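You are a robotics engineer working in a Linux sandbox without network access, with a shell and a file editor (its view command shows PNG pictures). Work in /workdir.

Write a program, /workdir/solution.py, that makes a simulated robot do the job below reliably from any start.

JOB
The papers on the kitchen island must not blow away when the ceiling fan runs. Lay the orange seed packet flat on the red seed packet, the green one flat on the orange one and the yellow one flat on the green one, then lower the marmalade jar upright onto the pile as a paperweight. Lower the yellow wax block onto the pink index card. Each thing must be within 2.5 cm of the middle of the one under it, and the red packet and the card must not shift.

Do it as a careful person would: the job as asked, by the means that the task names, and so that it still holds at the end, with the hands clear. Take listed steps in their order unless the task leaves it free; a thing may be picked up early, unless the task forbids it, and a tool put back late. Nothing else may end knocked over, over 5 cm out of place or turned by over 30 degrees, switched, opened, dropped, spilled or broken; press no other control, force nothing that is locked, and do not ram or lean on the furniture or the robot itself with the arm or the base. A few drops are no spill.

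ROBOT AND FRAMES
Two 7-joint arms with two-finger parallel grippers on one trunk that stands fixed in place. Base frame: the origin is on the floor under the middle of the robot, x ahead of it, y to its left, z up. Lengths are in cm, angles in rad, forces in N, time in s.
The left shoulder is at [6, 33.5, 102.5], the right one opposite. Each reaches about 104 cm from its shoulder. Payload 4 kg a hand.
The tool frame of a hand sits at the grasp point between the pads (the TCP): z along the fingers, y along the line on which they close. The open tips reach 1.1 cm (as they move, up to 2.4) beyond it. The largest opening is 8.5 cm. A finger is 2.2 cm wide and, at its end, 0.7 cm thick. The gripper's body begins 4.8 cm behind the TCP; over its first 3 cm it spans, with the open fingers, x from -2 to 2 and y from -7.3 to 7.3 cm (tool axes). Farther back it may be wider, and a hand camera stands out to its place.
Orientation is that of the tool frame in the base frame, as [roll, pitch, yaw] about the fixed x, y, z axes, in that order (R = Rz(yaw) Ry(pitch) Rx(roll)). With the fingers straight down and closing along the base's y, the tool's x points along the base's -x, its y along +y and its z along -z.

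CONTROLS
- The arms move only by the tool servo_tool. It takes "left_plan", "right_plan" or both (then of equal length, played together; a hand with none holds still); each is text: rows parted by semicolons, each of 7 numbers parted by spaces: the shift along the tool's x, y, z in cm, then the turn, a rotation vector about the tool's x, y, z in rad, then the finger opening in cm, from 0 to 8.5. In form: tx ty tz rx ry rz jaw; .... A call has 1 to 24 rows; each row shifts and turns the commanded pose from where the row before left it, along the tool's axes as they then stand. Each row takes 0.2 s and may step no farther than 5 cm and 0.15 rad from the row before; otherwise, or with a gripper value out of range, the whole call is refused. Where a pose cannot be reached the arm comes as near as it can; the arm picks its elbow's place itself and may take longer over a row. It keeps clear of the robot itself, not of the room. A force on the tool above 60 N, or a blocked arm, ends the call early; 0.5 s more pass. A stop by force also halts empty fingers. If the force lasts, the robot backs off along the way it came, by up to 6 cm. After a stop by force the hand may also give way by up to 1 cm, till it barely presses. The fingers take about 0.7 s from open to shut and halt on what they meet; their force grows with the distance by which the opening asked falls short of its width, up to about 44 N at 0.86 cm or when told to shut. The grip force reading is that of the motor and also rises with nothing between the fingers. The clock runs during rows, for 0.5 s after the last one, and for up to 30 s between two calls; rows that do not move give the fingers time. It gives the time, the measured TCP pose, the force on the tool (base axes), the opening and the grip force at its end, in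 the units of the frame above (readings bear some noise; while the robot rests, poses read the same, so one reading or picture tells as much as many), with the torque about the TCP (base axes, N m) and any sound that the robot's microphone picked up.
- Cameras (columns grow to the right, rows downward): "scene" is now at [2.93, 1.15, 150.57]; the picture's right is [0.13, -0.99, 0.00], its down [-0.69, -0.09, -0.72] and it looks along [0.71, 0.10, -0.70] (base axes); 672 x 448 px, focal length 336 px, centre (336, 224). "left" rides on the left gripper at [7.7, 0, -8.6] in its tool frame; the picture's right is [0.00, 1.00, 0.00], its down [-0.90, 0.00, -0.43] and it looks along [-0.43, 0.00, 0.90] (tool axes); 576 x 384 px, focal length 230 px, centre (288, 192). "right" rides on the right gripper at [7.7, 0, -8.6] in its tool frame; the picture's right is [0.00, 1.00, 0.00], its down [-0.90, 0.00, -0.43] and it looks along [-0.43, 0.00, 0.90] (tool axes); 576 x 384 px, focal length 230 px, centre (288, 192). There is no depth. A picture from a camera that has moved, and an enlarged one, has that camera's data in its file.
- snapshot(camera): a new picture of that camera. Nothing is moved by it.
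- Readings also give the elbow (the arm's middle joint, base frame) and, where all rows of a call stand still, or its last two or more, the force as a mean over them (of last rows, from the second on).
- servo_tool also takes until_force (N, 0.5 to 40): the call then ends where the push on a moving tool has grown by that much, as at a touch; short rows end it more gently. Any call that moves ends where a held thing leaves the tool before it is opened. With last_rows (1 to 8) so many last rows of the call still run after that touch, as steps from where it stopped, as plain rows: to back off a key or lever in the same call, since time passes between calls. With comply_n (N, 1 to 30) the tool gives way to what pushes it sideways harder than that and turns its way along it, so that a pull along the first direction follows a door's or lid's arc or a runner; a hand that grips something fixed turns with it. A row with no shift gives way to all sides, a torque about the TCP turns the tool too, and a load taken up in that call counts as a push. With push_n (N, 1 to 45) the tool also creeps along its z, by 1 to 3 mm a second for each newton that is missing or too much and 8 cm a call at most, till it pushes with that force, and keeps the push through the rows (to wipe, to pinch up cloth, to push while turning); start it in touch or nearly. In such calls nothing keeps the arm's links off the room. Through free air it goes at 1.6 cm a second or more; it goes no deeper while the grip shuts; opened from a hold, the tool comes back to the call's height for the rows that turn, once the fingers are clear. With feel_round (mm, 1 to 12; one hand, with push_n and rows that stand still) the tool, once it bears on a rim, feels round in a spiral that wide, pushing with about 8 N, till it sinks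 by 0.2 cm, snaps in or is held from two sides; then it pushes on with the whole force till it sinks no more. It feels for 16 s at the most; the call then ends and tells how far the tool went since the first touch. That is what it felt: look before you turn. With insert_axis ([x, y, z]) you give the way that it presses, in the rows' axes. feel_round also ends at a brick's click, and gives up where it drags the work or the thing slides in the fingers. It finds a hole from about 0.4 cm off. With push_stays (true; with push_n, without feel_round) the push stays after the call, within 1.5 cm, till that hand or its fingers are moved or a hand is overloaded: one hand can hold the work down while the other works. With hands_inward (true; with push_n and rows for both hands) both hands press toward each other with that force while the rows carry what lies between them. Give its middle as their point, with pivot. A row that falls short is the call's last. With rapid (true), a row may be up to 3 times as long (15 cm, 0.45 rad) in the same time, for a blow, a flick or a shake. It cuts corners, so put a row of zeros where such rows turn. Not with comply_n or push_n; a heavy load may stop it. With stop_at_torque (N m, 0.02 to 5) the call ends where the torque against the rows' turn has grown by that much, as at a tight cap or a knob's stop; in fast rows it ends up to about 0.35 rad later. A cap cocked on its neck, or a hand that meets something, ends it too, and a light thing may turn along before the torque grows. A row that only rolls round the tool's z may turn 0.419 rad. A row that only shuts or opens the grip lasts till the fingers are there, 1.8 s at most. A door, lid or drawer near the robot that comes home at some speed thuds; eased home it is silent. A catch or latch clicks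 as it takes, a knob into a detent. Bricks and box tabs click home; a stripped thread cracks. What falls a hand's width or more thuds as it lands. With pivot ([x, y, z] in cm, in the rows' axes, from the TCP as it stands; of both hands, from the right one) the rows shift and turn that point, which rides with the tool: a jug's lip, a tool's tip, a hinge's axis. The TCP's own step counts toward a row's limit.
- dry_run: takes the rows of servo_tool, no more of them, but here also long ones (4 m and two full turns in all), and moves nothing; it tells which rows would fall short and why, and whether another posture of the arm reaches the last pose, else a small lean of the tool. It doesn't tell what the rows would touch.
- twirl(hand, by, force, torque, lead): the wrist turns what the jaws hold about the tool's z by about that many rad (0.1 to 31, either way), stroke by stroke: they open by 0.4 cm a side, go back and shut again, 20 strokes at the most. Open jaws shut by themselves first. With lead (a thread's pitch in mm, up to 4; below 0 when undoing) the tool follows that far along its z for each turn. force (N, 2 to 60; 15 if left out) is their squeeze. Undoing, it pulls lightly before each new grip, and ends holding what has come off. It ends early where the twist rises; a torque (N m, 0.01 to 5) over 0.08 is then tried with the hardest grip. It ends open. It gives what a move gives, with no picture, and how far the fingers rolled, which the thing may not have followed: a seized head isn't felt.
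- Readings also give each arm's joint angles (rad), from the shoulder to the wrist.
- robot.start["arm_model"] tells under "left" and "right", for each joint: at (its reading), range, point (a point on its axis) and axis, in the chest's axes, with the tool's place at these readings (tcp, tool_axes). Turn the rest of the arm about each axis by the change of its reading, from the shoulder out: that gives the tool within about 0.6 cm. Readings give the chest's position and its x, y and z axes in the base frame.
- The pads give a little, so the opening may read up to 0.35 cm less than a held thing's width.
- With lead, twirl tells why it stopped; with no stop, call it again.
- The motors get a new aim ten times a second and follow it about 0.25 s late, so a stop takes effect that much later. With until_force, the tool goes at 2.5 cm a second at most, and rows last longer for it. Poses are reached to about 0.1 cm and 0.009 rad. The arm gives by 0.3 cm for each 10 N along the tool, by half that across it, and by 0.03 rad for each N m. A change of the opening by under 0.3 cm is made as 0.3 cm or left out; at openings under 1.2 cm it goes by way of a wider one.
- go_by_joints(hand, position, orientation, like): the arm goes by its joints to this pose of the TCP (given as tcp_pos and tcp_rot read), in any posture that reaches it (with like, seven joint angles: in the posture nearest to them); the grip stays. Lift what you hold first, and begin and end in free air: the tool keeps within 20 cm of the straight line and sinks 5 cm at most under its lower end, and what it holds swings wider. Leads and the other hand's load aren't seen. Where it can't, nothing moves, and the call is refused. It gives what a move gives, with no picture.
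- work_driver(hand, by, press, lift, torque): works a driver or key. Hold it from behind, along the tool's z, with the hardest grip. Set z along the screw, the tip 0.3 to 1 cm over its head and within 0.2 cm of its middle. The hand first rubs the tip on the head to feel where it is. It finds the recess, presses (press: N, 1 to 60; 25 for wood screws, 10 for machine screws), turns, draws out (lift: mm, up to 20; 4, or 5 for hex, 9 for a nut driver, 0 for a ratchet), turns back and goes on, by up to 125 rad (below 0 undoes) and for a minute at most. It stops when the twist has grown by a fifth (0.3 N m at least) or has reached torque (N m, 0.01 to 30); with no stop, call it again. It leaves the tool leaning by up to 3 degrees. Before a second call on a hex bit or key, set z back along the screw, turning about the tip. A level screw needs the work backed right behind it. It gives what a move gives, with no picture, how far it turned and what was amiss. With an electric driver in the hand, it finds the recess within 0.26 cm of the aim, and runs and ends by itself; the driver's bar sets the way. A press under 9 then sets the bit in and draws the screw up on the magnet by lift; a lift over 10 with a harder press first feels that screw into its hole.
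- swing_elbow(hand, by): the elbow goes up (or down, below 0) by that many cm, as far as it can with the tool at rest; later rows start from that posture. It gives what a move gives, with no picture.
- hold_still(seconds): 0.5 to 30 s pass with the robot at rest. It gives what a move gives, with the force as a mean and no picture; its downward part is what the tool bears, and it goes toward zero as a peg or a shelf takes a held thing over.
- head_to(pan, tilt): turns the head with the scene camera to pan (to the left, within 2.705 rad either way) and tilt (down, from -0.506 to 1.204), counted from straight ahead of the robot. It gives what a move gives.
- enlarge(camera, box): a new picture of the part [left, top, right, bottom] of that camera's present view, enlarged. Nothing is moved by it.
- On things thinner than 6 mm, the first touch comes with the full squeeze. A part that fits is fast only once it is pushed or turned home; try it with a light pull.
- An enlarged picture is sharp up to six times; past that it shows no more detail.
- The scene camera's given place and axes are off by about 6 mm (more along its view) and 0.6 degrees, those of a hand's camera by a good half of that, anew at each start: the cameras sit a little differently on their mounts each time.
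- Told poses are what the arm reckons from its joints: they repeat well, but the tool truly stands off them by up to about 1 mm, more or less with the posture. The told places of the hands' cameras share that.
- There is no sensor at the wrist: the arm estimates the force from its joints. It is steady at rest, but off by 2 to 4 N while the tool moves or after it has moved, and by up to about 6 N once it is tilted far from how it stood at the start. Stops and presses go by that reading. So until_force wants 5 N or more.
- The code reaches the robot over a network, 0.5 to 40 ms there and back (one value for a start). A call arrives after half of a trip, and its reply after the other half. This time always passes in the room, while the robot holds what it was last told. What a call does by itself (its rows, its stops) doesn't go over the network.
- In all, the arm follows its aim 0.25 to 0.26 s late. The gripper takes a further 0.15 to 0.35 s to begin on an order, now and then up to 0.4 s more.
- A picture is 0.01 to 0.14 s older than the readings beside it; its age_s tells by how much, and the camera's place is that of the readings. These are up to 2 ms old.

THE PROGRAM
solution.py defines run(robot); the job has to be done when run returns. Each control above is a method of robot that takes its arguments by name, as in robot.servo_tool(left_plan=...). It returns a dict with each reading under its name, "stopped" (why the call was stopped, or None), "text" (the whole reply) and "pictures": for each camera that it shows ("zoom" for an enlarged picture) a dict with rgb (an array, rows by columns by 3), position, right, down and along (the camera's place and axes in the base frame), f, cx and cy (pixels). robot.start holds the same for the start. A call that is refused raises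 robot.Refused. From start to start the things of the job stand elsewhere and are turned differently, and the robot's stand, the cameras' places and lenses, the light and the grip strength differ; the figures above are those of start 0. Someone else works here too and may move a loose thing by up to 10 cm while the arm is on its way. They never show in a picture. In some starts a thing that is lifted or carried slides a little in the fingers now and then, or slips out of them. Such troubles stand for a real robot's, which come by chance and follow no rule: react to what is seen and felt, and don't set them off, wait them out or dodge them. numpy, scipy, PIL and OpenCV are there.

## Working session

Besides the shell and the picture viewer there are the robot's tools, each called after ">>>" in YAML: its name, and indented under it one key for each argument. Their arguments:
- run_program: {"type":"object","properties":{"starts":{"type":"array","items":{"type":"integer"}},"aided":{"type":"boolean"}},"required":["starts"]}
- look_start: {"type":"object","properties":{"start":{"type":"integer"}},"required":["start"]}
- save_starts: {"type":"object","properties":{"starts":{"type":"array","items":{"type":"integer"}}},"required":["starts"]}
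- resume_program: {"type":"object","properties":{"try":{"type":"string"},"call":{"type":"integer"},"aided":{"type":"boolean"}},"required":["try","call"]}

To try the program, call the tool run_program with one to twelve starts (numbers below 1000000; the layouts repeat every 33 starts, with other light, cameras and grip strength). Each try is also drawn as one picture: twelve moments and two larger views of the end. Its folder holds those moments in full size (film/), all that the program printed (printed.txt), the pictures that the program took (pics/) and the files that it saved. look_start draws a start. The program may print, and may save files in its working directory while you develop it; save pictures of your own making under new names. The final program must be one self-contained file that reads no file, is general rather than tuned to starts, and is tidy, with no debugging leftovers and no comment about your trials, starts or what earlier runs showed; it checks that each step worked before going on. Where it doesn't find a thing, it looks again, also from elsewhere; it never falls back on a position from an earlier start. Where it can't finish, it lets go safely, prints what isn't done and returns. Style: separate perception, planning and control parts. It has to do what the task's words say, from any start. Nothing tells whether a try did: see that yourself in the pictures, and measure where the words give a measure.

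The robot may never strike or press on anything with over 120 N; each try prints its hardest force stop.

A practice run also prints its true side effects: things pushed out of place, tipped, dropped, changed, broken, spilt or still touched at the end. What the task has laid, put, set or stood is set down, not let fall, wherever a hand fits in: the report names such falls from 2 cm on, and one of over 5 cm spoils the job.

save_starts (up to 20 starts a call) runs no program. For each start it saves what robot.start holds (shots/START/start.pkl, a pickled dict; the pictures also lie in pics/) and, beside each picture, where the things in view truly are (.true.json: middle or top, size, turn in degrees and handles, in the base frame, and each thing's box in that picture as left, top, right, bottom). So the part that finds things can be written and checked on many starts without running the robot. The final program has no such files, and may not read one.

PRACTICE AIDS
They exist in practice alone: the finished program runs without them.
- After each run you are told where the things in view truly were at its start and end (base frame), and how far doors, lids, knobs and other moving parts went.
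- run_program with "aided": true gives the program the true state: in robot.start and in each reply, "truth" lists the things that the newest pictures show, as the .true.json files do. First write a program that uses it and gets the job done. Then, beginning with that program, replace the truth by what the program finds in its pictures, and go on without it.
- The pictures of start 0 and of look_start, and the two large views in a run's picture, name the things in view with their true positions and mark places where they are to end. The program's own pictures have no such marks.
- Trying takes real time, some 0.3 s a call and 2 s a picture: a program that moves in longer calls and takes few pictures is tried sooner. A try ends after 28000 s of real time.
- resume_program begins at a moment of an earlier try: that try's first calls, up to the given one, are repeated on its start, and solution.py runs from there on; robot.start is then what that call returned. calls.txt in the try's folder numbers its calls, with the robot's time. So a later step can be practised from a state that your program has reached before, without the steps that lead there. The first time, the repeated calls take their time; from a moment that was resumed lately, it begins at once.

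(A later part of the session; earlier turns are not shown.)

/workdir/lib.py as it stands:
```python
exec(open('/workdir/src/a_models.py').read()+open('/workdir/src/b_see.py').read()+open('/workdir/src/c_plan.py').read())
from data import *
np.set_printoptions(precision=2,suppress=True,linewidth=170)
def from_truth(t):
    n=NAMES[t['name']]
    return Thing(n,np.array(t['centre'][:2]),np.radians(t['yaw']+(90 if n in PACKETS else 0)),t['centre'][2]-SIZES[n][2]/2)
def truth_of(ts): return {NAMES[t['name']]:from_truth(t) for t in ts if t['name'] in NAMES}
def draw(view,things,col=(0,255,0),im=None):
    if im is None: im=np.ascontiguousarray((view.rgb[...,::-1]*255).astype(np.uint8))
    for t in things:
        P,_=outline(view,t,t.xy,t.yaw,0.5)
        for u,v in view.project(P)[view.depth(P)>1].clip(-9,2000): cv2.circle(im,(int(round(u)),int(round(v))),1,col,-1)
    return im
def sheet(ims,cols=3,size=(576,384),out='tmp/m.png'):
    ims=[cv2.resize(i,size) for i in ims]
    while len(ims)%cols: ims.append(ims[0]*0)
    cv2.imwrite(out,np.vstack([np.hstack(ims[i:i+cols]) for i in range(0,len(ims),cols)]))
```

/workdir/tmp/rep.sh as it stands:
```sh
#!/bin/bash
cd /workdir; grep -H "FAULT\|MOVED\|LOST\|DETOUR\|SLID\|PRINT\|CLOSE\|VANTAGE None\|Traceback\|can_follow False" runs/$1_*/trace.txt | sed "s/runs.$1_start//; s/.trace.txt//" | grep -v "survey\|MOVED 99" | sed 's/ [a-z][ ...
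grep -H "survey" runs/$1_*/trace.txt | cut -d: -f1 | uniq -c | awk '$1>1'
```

```bash
cd /workdir; ls; cat build.sh; wc -l src/*; tmp/rep.sh 019 2>&1 | tail -80
```

```text
build.sh
data.py
explib.py
lib.py
mont.py
offplan.py
pics
runs
shots
solution.py
src
src_old
src_v2
src_v3
start0
summ.py
tmp
#!/bin/bash
# usage: build.sh truth|dev|final
cd /workdir
case $1 in
 truth) cat src/a_models.py src/b_truth.py src/c_plan.py src/d_control.py src/e_job.py src/z_dev.py > solution.py;;
 dev) cat src/a_models.py src/b_see.py src/c_plan.py src/d_control.py src/e_job.py src/z_dev.py > solution.py;;
 final) cat src/a_models.py src/b_see.py src/c_plan.py src/d_control.py src/e_job.py > solution.py;;
esac
python3 -c "import solution" && wc -l solution.py
  267 src/a_models.py
  385 src/b_see.py
   29 src/b_truth.py
  395 src/c_plan.py
  132 src/d_control.py
  481 src/e_job.py
   82 src/z_dev.py
 1771 total
152: 100.3 PRINT Setback: the green packet slipped out of the fingers
152: 119.5 PRINT Setback: the green packet slipped out of the fingers
152: 123.3 look #21 l gre*(0.2) MOVED 1.9 [66.98  9.26] z0.8
152: 174.5 CLOSE 1.0 yellow packet (78.08 -25.87 1.41 h0 t15)
152: 175.4 CLOSE 1.0 yellow packet (78.08 -25.87 3.61 h0 t15)
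152: 272.1 PRINT Setback: the wax block slipped out of the fingers
152: 276.2 look #44 r wax*(0.2) MOVED 6.4 [ 85.66 -23.32] z0.0
155:  62.5 PRINT Setback: the orange packet slipped out of the fingers
155:  66.8 look #12 l ora*(0.2) MOVED 3.5 [43.87 11.93] z0.0
155: 156.1 PRINT Setback: the yellow packet slipped out of the fingers
155: 159.2 look #28 r yel*(0.2) MOVED 3.4 [ 61.79 -28.78] z0.0
161:  70.6 PRINT Setback: the orange packet slipped out of the fingers
161:  73.9 look #15 r ora*(0.2) MOVED 3.6 [45.02  3.99] z0.0
163: 201.8 PRINT Giving up: the marmalade jar is not to be found
163: 207.3 PRINT Not done: the marmalade jar is not on the yellow packet
163: 207.3 PRINT Not done: the wax block is not on the index card
164:  26.3 look #5 l mar*(0.1) MOVED 1.1 [70.04 31.79] z0.0 
168:  71.8 PRINT Setback: the orange packet slipped out of the fingers
168:  74.9 look #13 l ora*(0.2) MOVED 2.8 [64.09 20.79] z0.1
169:  64.7 PRINT Setback: the orange packet slipped out of the fingers
169:  68.3 look #12 l ora*(0.2) MOVED 3.3 [54.48 16.22] z0.0
169: 112.7 PRINT Setback: the green packet slipped out of the fingers
169: 116.7 look #22 l gre*(0.2) MOVED 6.0 [76.96 24.82] z0.0
169: 121.9 look #24 l gre(LOST)
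169: 123.6 look #25 l gre*(0.2) MOVED 8.7 [68.34 24.57] z0.0
      2 runs/019_start159/trace.txt
      2 runs/019_start161/trace.txt
      2 runs/019_start163/trace.txt
```

```bash
cd /workdir; cat src/e_job.py
```

```text
# ======================================================================================
# The job
# ======================================================================================

GOOD_OFFSET = 2.0  # of the 2.5 allowed; the rest is for the error of measuring
WORST_OFFSET = 2.35  # at which a step that was already passed is done again
FINE = 0.55  # doubt under which a thing's place is known well enough to work near it
EASY = 9.0  # cost of a transfer above which it pays to make room first
ATTEMPTS = 45


class Job:
    def __init__(self, robot):
        self.link = Link(robot)
        self.arms = {side: Arm(self.link, side) for side in SIDES}
        self.world = World()
        self.eyes = Eyes(self.link, self.world)
        self.load, self.carrier, self.grip_width = None, None, None
        self.done = {}  # the name of each thing that is in place, and of what it lies on
        self.failed_grips = []
        self.misses = 0  # grips in a row that did not get hold of anything
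        self.doubted = set()  # bases that were searched for because they did not show past a load

    # ---- Getting about

    def travel(self, arm, pose, settle=0):
        """Take an empty hand to a pose among the things."""
        path = free_path(self.world, arm.side, arm.pose, pose, arm.opening)
        if path is None:
            height = self.world.top + 14.0
            path = [*(raised(end, over(height, end[Z])) for end in (arm.pose, pose)), pose]
        arm.follow(path, settle=settle)

    def soar(self, arm, pose):
        """Take an empty hand to a pose high over all things."""
        if arm.pose[Z] < self.world.top + LOOK_HEIGHT - 1.0:
            self.travel(arm, look_pose(self.world, arm.side, arm.pose[:2]))
        if arm.is_at(pose, 1.5, 0.06):
            return
        if not arm.is_at(pose, 12.0, 0.4):
            with suppress(Setback):
                return arm.jump(pose)
        arm.follow([pose])

    def parked(self, side):
        return self.arms[side].is_at(park_pose(self.world, side), 4.0, 0.2)

    def park(self, keep=None):
        for side, arm in self.arms.items():
            if side != keep and not self.parked(side):
                self.soar(arm, park_pose(self.world, side))

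    def nearest_side(self, xy):
        """The hand to look at a place with: the nearer one, unless the other is out and near."""
        def effort(side):
            distance = np.linalg.norm(xy - shoulder_of(side)[:2])
            return 0.1 * distance + over(distance, 80.0) + 3.0 * self.parked(side)
        return min(SIDES, key=effort)

    # ---- Looking

    def look(self, arm):
        """Bring the world up to date from a hand's camera. Returns the names of the things seen."""
        seen = self.eyes.look(arm, self.load and self.load.name)
        things = self.world.things
        for name, base in reversed(self.done.items()):
            if things[base].lost and not things[name].lost:  # it is hidden under what lies on it
                things[base] = replace(things[base], xy=things[name].xy, doubt=things[name].doubt)
                self.world.settle(self.load and self.load.name)
        return seen

    def look_over(self, xy, side=None):
        """Look down on a place. A hand's camera is first calibrated against the bare island."""
        side = side or self.nearest_side(xy)
        self.park(keep=side)
        middle = self.world.corners.mean(0)
        for spot in (middle, middle + [0, 12.0], middle - [0, 12.0], middle + [8.0, 0]):
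            if not self.eyes.calibrated(side):
                self.soar(self.arms[side], look_pose(self.world, side, spot))
                self.look(self.arms[side])
        self.soar(self.arms[side], look_pose(self.world, side, xy))
        return self.look(self.arms[side])

    def measure(self, name, side, aside):
        """Look at a thing from over it or `aside` cm beside it.

        Returns whether it was seen well, or turned out to be covered by what was set on it.
        """
        for _ in range(2):
            if name not in self.world.things:
                return False
            xy = self.world.things[name].xy
            side = side or self.nearest_side(xy)
            ahead = xy - shoulder_of(side)[:2]
            across = turned(ahead, np.pi / 2) / np.linalg.norm(ahead)
            inward = max(across, -across, key=lambda way: self.world.inset(xy + 10.0 * way))
            if name not in self.look_over(xy + aside * inward, side):
                return name in self.done.values() and bool(self.world.lying_on(name))
            if self.world.things[name].doubt < FINE:
                return True
        return False

    def inspect(self, name, side=None):
        """Measure a thing with a hand's camera, and search for it if it is not where it was."""
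        thing = self.world.things.get(name)
        on_pile = name == JAR and thing is not None and thing.z > self.world.top + 0.5
        for aside in (14.0, -14.0, 0.0) if on_pile else (0.0, 12.0, -12.0):
            if self.measure(name, side, aside):
                return
        self.park()
        self.eyes.survey([name])
        if self.measure(name, side, 0.0):
            return
        low, high = self.world.corners.min(0), self.world.corners.max(0)
        for across, ahead in product((0.85, 0.5, 0.15), (0.3, 0.75)):
            if name in self.look_over(low + (high - low) * [ahead, across]) \
                    and (self.world.things[name].doubt < FINE or self.measure(name, side, 0.0)):
                return
        raise Impasse(f"the {name} is not to be found")

    def unsure(self):
        """The uncovered things whose place is not known well."""
        things = self.world.things
        return [name for name in SIZES if name not in things
                or (things[name].doubt >= FINE and not self.world.lying_on(name))]

    def locate_all(self):
        for name in SIZES:
            if name in self.unsure():
                self.inspect(name)

    def feel_top(self):
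        """Measure the island's height by touching a bare spot."""
        tilt = np.radians(15)
        for spot in free_spots(self.world, JAR, self.world.things[ORANGE].xy):
            side = self.nearest_side(spot.xy)
            pose = np.array([*spot.xy, self.world.top + tip_drop(WIDE_OPEN, tilt),
                             look_pose(self.world, side, spot.xy)[HEADING], tilt])
            if pose_costs(self.world, side, pose[None], 4.0)[0] > 1.0:
                continue
            self.look_over(spot.xy, side)
            if np.isinf(pose_costs(self.world, side, pose[None], 4.0)[0]):
                continue
            arm = self.arms[side]
            self.travel(arm, raised(pose, 2.0))
            if arm.feel_down(pose[Z] - 3.0):
                self.world.top += arm.pose[Z] - pose[Z]
                self.world.settle()
            arm.follow([raised(arm.pose, 2.5)], speed=8.0)
            return

    # ---- Taking

    def goal(self, name, target):
        """Where a thing is to go. The target is a goal or the name of the thing to set it on."""
        if isinstance(target, Goal):
            return target
        base = self.world.things[target]
        return Goal(base.xy, base.top, None if name == JAR else base.yaw)

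    def bias(self, grip):
        """Extra cost of a grip: for leaving the present pose, or because it did not work before."""
        change = np.abs(grip.pose - self.arms[grip.side].pose)
        cost = 0.0 if change[:2].max() < 0.6 and change[3:].max() < 0.06 else 0.4
        for other in self.failed_grips:
            change = np.abs(grip.pose - other.pose)
            if other.side == grip.side and change[:3].max() < 1.5 and change[3:].max() < 0.1:
                cost += 3.0
        return cost + 0.5 * self.parked(grip.side)

    def line_up(self, name, target):
        """Bring a hand just over a thing, following it by sight. Returns the grip to be made."""
        watcher = None
        for _ in range(8):
            thing, goal = self.world.things[name], self.goal(name, target)
            grip = transfer(self.world, name, goal, self.bias)
            if grip is None:
                raise Setback(f"there is no free grip on the {name}")
            arm, hover = self.arms[grip.side], hover_over(thing, grip.pose)
            if watcher is not arm:
                self.inspect(name, grip.side)
                watcher = arm
            elif not arm.is_at(hover, 0.7, 0.06):
                self.travel(arm, hover, settle=2)
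                if name not in self.look(arm):
                    watcher = None
            else:
                load = Load.of(thing, grip.pose)
                release = delivery(self.world, grip.side, grip.pose, load, goal)
                if arm.can_follow([grip.pose, *release.path, release.pose]):
                    return grip
                self.failed_grips.append(grip)
            if self.unsure():
                self.locate_all()
                watcher = None
        raise Setback(f"the hand could not be lined up with the {name}")

    def reach_down(self, arm, thing, grip):
        """Lower the open fingers round a thing. Returns whether they got there."""
        if not thing.flat:
            return not arm.feel_down(grip.pose[Z], step=0.4) or arm.pose[Z] < grip.pose[Z] + 0.4
        tips = tip_drop(WIDE_OPEN, grip.pose[TILT])
        arm.feel_down(self.world.top + tips - 0.5)
        borne = grip.level > self.world.top
        if borne:
            arm.pose[Z] = arm.measured_pose(0.0)[Z]
        height = arm.pose[Z] - tips
        if height > grip.level + 0.7:
            return False
        if borne:  # up from what was touched, to shut just over what bears the thing
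            floors = [self.world.top] + [other.top for other in self.world.others(thing.name)]
            floor = min(floors, key=lambda top: abs(top - height))
            growth = tip_drop(thing.size[1], grip.pose[TILT]) - tips
            arm.follow([raised(arm.pose, grip.level - floor + growth + 0.08)], speed=2.0, settle=1)
        return True

    def take(self, name, grip):
        """Grip a thing from the pose over it, and make sure that it is held."""
        arm, thing = self.arms[grip.side], self.world.things[name]
        arm.follow([hover_over(thing, grip.pose)], speed=5.0, settle=1)
        if self.reach_down(arm, thing, grip):
            arm.set_jaws(SQUEEZE[name])
        if not arm.holding:
            self.failed_grips.append(grip)
            self.misses += 1
            self.let_go(arm, thing)
            raise Setback(f"the fingers did not get hold of the {name}")
        load = Load.of(thing, arm.measured_pose(arm.pose[HEADING]))
        self.load = replace(load, offset=load.offset * [1, 0], turn=0.0)
        self.carrier, self.grip_width, self.misses = arm, arm.width, 0

    # ---- Carrying and setting down

    def load_has_slid(self):
        return self.carrier.width < self.grip_width - 0.35

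    def load_is_over_something(self):
        rim = self.load.thing_at(self.carrier.pose).footprint()
        return any(other.gap(rim).min() < (10.0 if other.lost else 0.3)
                   for other in self.world.others(self.load.name))

    def check_load(self):
        """Make sure that the load is still held, and look. Returns the names of the things seen."""
        arm, name = self.carrier, self.load.name
        if not arm.holding:
            raise Setback(f"the {name} slipped out of the fingers")
        if self.load_has_slid():  # find its underside by touch
            level = self.world.level_under(self.load.thing_at(arm.pose))
            arm.feel_down(level + self.load.drop, step=0.2)
            self.load, self.grip_width = replace(self.load, drop=arm.pose[Z] - level), arm.width
            if not self.load_is_over_something():
                raise Setback(f"the {name} slid down in the fingers")
            arm.follow([raised(arm.pose, CARRY_CLEARANCE)], speed=5.0, settle=1)
        self.world.things[name] = self.load.thing_at(arm.pose)
        seen = self.look(arm)
        if name in seen and name != JAR:  # the fingers hide too much of the jar's lid
            measured = Load.of(self.world.things[name], arm.measured_pose(arm.pose[HEADING]))
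            self.load = replace(measured, drop=self.load.drop)
        return seen

    def carry(self, path):
        """Take the load along a path, up to where it is felt to slide, and check on it there."""
        arm, name = self.carrier, self.load.name
        for leg in carry_legs(self.world, self.load, [arm.pose, *path]) if name == JAR else [path]:
            stopped = arm.glide(leg, speed=12.0, settle=1)
            if self.load_has_slid():
                break
            if stopped:
                raise Setback(f"the {name} did not get there: {stopped}")
        return self.check_load()

    def plan_delivery(self, target):
        arm, name = self.carrier, self.load.name
        release = delivery(self.world, arm.side, arm.pose, self.load, self.goal(name, target))
        if release is None:
            raise Setback(f"there is no free way for the {name}")
        return release

    def sight_base(self, base):
        """Carry the load to just short of its base and make sure that this is still there."""
        for _ in range(2):
            path = vantage(self.world, self.carrier.pose, self.load, self.plan_delivery(base),
                           self.world.things[base])
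            if path is None or base in self.carry(path):
                return
            if self.carrier.is_at(path[-1]):
                break
        if base not in self.doubted:
            self.doubted.add(base)
            self.world.things[base].doubt = np.inf

    def deliver(self, target):
        """Bring the load over its target, following that by sight, and set it down."""
        arm, name = self.carrier, self.load.name
        self.carry([raised(arm.pose, CARRY_CLEARANCE)])
        if not isinstance(target, Goal):
            self.sight_base(target)
        for _ in range(6):
            for other in self.world.others(name):
                if other.lost and other.name in (target, JAR):
                    raise Setback(f"the {other.name} is not to be seen where it was")
            if not all(self.in_place(*step) for step in self.done.items()):
                raise Setback("something that was in place has moved")
            miss = self.goal(name, target).xy - self.load.thing_at(arm.pose).xy
            if np.linalg.norm(miss) < 1.0:
                arm.follow([shifted(arm.pose, miss)], speed=5.0, settle=1)
                self.set_down()
                return
            self.carry(self.plan_delivery(target).path)
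        raise Setback(f"the {name} could not be brought to its place")

    def put_aside(self):
        """Get rid of the load: where it is if the island is bare there, or else at a free spot."""
        arm = self.carrier
        with suppress(Setback):
            if arm.holding and self.load_is_over_something():
                releases = (delivery(self.world, arm.side, arm.pose, self.load, spot)
                            for spot in free_spots(self.world, self.load.name, arm.pose[:2]))
                release = min(filter(None, releases), key=lambda move: move.cost, default=None)
                if release:
                    self.carry(release.path)
        self.set_down()

    def set_down(self):
        """Lower the load until it is borne, and let go."""
        arm, thing = self.carrier, self.load.thing_at(self.carrier.pose)
        if arm.holding:
            lowest = self.world.level_under(thing) + self.load.drop - (0.8 if thing.flat else 2.0)
            if arm.feel_down(lowest, step=0.2) and thing.flat:
                arm.glide([raised(arm.pose, 0.12)], speed=2.0)  # lest the tips drag what is below
        self.load = self.carrier = None
        self.world.lay(thing)
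        self.let_go(arm, self.world.things[thing.name])

    def let_go(self, arm, thing):
        """Open the fingers and draw them up clear of a thing, which then wants measuring."""
        thing.doubt = 1.0
        if arm.opening < WIDE_OPEN:
            arm.set_jaws(WIDE_OPEN)
        clear = hover_over(thing, arm.pose)
        if clear[Z] > arm.pose[Z]:
            arm.follow([clear], speed=7.0)

    def move(self, name, target):
        self.take(name, self.line_up(name, target))
        self.deliver(target)

    def slide(self, name, stroke):
        """Slide a thing with the shut fingertips to where it can be taken."""
        arm, start = self.arms[stroke.side], self.world.things[name].xy
        self.inspect(name, stroke.side)
        self.travel(arm, hover_over(self.world.things[name], stroke.pose), settle=2)
        self.look(arm)
        thing = self.world.things[name]
        if thing.lost or np.linalg.norm(thing.xy - start) > 1.0:
            raise Setback(f"the {name} is no longer where it was")
        arm.follow([raised(stroke.pose, 2.0)], speed=5.0)
        arm.set_jaws(SLIDE_OPENING)
        touched = arm.feel_down(stroke.pose[Z] - 0.6)
        pressing = stroke.level > thing.z
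        if touched or not pressing:
            shift = (stroke.path[0] - stroke.pose)[:2]
            if pressing:
                pose, thing.xy = raised(arm.pose, -0.15), start + shift
            else:
                pose = raised(arm.pose, 0.2) if touched else raised(stroke.pose, 0.15)
                thing.xy = start + shift * (1 - RUN_UP / np.linalg.norm(shift))
            arm.follow([pose], speed=2.0, settle=1)
            arm.glide([shifted(pose, shift)], speed=3.0, settle=1)
        arm.glide([raised(arm.pose, 2.5)], speed=5.0)
        self.misses = 0
        self.world.lay(thing)
        self.let_go(arm, self.world.things[name])

    # ---- The steps

    def in_place(self, name, base):
        thing, under = self.world.things[name], self.world.things[base]
        limit = WORST_OFFSET if name in self.done else GOOD_OFFSET
        return np.linalg.norm(thing.xy - under.xy) < limit and abs(thing.z - under.top) < 0.1

    def clear_away(self, name):
        """Move a thing to a free spot, or at least slide it to where it can be taken."""
        for spot in free_spots(self.world, name, self.world.things[name].xy):
            if transfer(self.world, name, spot):
                return self.move(name, spot)
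        return self.loosen(name)

    def loosen(self, name):
        """Slide a thing that cannot be taken as it lies."""
        stroke = slide(self.world, name) if name != JAR else None
        if stroke is None:
            raise Impasse(f"there is no way to take the {name}")
        self.slide(name, stroke)

    def advance(self, name, base):
        """Set a thing on its base or, where that is too hard as things lie, make it easier."""
        for cover in self.world.lying_on(name) + self.world.lying_on(base):
            if cover.name != name:
                return self.clear_away(cover.name)
        goal = self.goal(name, base)
        grip = transfer(self.world, name, goal)
        if grip is None or grip.cost > EASY:
            movable = [other for other, _ in STEPS if other != name and other not in self.done]
            aside = detour(self.world, name, goal, movable, grip.cost - 1.0 if grip else np.inf)
            if aside:
                return self.move(*aside)
        if grip is None or (self.misses > 1 and name != JAR and slide(self.world, name)):
            return self.loosen(name)
        return self.move(name, base)

    def persist(self, action):
        """Repeat an action until it reports success, with empty hands at the start of each go."""
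        for _ in range(ATTEMPTS):
            try:
                if self.load:
                    self.put_aside()
                if action():
                    return
            except Setback as setback:
                print(f"Setback: {setback}")
        raise Impasse("too many setbacks")

    def prepare(self):
        """Find the island and all the things on it."""
        self.park()
        if self.world.corners is None and not self.eyes.map_island():
            raise Impasse("the island is not to be found")
        self.eyes.survey(self.unsure())
        self.locate_all()
        self.feel_top()
        return True

    def proceed(self):
        """Check the steps in their order and work on the first that does not hold.

        Returns whether they all hold.
        """
        self.locate_all()
        for name, base in reversed(self.done.items()):
            if not self.in_place(name, base):  # was it moved alone, or with what lay under it?
                self.look_over(self.world.things[base].xy)
                self.locate_all()
        done = {}
        for name, base in STEPS:
            if not self.in_place(name, base):
                self.done = done
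                self.advance(name, base)
                return False
            done[name] = base
        self.done = done
        return True

    def work(self):
        self.persist(self.prepare)
        self.persist(self.proceed)
        self.world.things[JAR].doubt = 1.0  # a last look at the pile
        self.persist(self.proceed)

    def withdraw(self):
        """Put down whatever is still held and take both hands away."""
        with suppress(Setback):
            if self.load:
                self.put_aside()
        with suppress(Setback):
            self.park()


def run(robot):
    job = Job(robot)
    try:
        job.work()
    except Impasse as impasse:
        print(f"Giving up: {impasse}")
    finally:
        job.withdraw()
    for name, base in STEPS:
        if name not in job.done or not job.in_place(name, base):
            print(f"Not done: the {name} is not on the {base}")
```

```bash
cd /workdir; tail -45 runs/019_start163/trace.txt; cat tmp/vis.py tmp/show.py
```

```text
 154.5 glide 1 l (38.49 14.73 10.29 h-105 t0) err [-0.01  0.01 -0.09] F [0.6, 1.2, -2.2] w 6.80 g 31 
 155.4 glide 1 l (37.91 15.50 10.29 h-105 t0) err [ 0.03  0.03 -0.02] F [1.0, 0.0, -3.4] w 6.80 g 32 
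 156.4 glide 1 l (37.33 16.27 10.29 h-105 t0) err [ 0.01  0.09 -0.06] F [1.0, 0.0, -4.4] w 6.80 g 32 
 157.3 glide 1 l (36.76 17.05 10.29 h-105 t0) err [-0.02  0.02 -0.09] F [1.5, -0.5, -4.3] w 6.80 g 32 
 158.3 glide 1 l (36.18 17.82 10.29 h-105 t0) err [-0.01  0.03 -0.09] F [0.9, 1.0, -3.3] w 6.80 g 32 
 159.2 glide 1 l (35.61 18.60 10.29 h-105 t0) err [-0.01  0.05 -0.1 ] F [0.8, 0.5, -3.5] w 6.80 g 32 
 160.1 glide 1 l (35.03 19.37 10.29 h-105 t0) err [-0.06  0.07 -0.06] F [1.6, 0.1, -3.6] w 6.80 g 32 
 161.1 glide 1 l (34.46 20.15 10.29 h-105 t0) err [ 0.    0.02 -0.1 ] F [1.7, 1.0, -4.3] w 6.80 g 32 
 162.0 glide 1 l (33.88 20.92 10.29 h-105 t0) err [-0.08  0.04 -0.12] F [1.1, 1.6, -2.8] w 6.80 g 32 
 162.0 look #29 l mar(0.5) wax(0.3) ind(0.3) red(0.1) ora(0.2) gre(0.2) yel*(0.2)
 162.0 check_load marmalade jar off [-0.  0.] turn 0 drop 6.48
 163.1 glide 1 l (33.72 20.99 10.29 h-105 t0) err [-0.03  0.07 -0.01] F [1.3, 1.5, -3.7] w 6.80 g 32 
 167.8 feel_down True low 6.09 l (33.73 21.04 8.01 h-105 t0) err [0. 0. 0.] F [1.9, 1.9, 0.1] w 6.80 g 32
 169.7 set_jaws 8.5 l (33.73 21.04 8.01 h-105 t0) err [-0.07 -0.02 -0.11] F [1.9, 2.3, 0.5] w 8.52 g 0
 171.2 glide 1 l (33.73 21.04 14.06 h-105 t0) err [-0.07  0.03 -0.07] F [1.4, 1.7, 0.0] w 8.52 g 0 
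 174.0 glide 1 l (33.36 21.20 18.01 h-24 t0) err [-0.02 -0.03 -0.06] F [1.2, 1.3, -1.5] w 8.52 g 0 
 175.4 jump l (38.48 33.75 18.01 h0 t0) err [-0.01  0.01  0.01] F [0.8, 0.5, -0.2] w 8.52 g 0
 175.4 look #30 l wax(0.3) ind*(0.3) red(0.1) ora(0.2) gre(0.2) yel*(0.3) mar*(0.8)
 175.4 look #31 l wax(0.3) ind*(0.3) red(0.1) ora(0.2) gre(0.2) yel*(0.3) mar*(0.7)
 178.7 jump l (27.02 8.99 18.01 h-49 t0) err [-0.   -0.04 -0.  ] F [0.8, 0.7, -0.3] w 8.52 g 0
 178.7 look #32 l wax(0.3) ind*(0.3) red(0.1) ora(0.2) gre(0.2) yel*(0.4) mar*(0.6)
 178.7 look #33 l wax(0.3) ind*(0.3) red(0.1) ora(0.2) gre(0.2) yel*(0.4) mar*(0.6)
 180.5 jump l (33.33 21.12 18.01 h-24 t0) err [ 0.02  0.08 -0.  ] F [1.1, 1.3, -0.1] w 8.52 g 0
 180.5 look #34 l wax(0.3) ind*(0.4) red(0.1) ora(0.2) gre(0.2) yel*(0.4) mar(0.6)
 185.1 jump l (24.00 66.00 24.01 h57 t0) err [-0.05  0.03 -0.  ] F [1.0, 0.6, -0.6] w 8.52 g 0
 185.1 survey #36 wax(0.3) ind(0.4) red(0.1) ora(0.2) gre(0.2) yel(0.4) mar(2.0) MOVED 1.0 [34.09 21.88] z1.6
 190.3 jump l (33.72 22.04 18.01 h-22 t0) err [-0.    0.    0.04] F [0.6, 1.6, -0.3] w 8.52 g 0
 190.3 look #37 l wax(0.3) ind*(0.4) red(0.1) ora(0.2) gre(0.2) yel*(0.4) mar(2.0)
 191.7 glide 1 l (36.99 33.31 18.01 h-0 t0) err [0.05 0.05 0.01] F [0.5, 0.4, -0.1] w 8.52 g 0 
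 191.7 look #38 l wax(0.3) ind*(0.4) red(0.1) ora(0.2) gre(0.2) yel*(0.4) mar(2.0)
 193.4 jump l (53.98 33.32 18.01 h-0 t13) err [ 0.03 -0.04 -0.01] F [2.1, 1.5, -0.5] w 8.52 g 0
 193.4 look #39 l wax(0.3) ind*(0.4) red(0.1) ora(0.2) gre(0.2) yel(0.4) mar(2.0)
 196.1 jump l (36.00 7.86 18.01 h-41 t5) err [-0.03 -0.01 -0.  ] F [1.4, 1.8, -0.3] w 8.52 g 0
 196.1 look #40 l wax(0.3) ind*(0.2) red(0.1) ora(0.2) gre(0.2) yel*(0.4) mar(2.0)
 197.6 jump l (53.20 9.21 18.01 h-27 t18) err [ 0.05  0.05 -0.06] F [2.0, -0.2, -0.9] w 8.52 g 0
 197.6 look #41 l wax*(0.3) ind*(0.2) red(0.1) ora(0.2) gre(0.2) yel(0.4) mar(2.0)
 199.9 jump l (34.23 -14.57 18.01 h-60 t20) err [-0.06 -0.08 -0.02] F [1.1, 0.2, 0.1] w 8.52 g 0
 199.9 look #42 l wax*(0.2) ind*(0.3) red(0.1) ora(0.2) gre(0.2) yel(0.4) mar(2.0)
 201.8 jump l (52.84 -14.54 18.01 h-46 t25) err [ 0.06 -0.   -0.01] F [2.2, 1.1, -0.9] w 8.52 g 0
 201.8 look #43 l wax*(0.2) ind(0.3) red(0.1) ora(0.2) gre(0.2) yel(0.4) mar(2.0)
 201.8 PRINT Giving up: the marmalade jar is not to be found
 207.3 jump l (24.00 66.00 24.01 h57 t0) err [-0.02  0.05  0.02] F [2.5, 0.9, -0.2] w 8.52 g 0
 207.3 PRINT Not done: the marmalade jar is not on the yellow packet
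 207.3 PRINT Not done: the wax block is not on the index card
 207.3 cpu 11 pics 44
import sys; sys.path.insert(0,'.')
from lib import *
ims=[]
for a in sys.argv[1:]:
    r,k,n=a.split(':'); n=[x for x in SIZES if x.startswith(n)][0]
    L=pickle.load(open(f'runs/{r}/log.pkl','rb')); e=L[int(k)]; dec=lambda e:dict(e['pic'],rgb=cv2.imdecode(e['png'],1))
    w=World(e['world']['top'],e['world']['corners'],{m:Thing(m,b['xy'],b['yaw'],b['z']) for m,b in e['world']['things'].items()})
    v=View(dec(e),w,.006); t=w.things.get(n) or Thing(n,np.zeros(2),0,88.); ev=v.evidence(n,obstructions(t,w)); S=fit(v,ev,t)
    print(a,S, 'likeness',likeness(v,ev,S.thing),[(s.thing.xy,round(s.shown,2),round(s.match,2)) for s in search(v,ev,t,w.places(.8))])
    im=np.ascontiguousarray(dec(e)['rgb'][...,::-1]); ims+=[im,draw(v,[S.thing],(0,0,255),draw(v,[t],im=np.repeat((np.nan_to_num(ev,nan=.5)*255).astype(np.uint8)[...,None],3,2)))]
sheet(ims,2 if len(ims)<6 else 4,(576,384) if len(ims)<6 else (420,280))
import sys,pickle,cv2,numpy as np
ims=[]
for a in sys.argv[1:]:
    r,k=a.split(':'); e=pickle.load(open(f'runs/{r}/log.pkl','rb'))[int(k)]
    im=np.ascontiguousarray(cv2.resize(cv2.imdecode(e['png'],1)[...,::-1],(576,384))); cv2.putText(im,a,(3,14),0,0.5,(0,255,0),1); ims.append(im)
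while len(ims)%3: ims.append(ims[0]*0)
cv2.imwrite('tmp/m.png',np.vstack([np.hstack(ims[i:i+3]) for i in range(0,len(ims),3)]))
```

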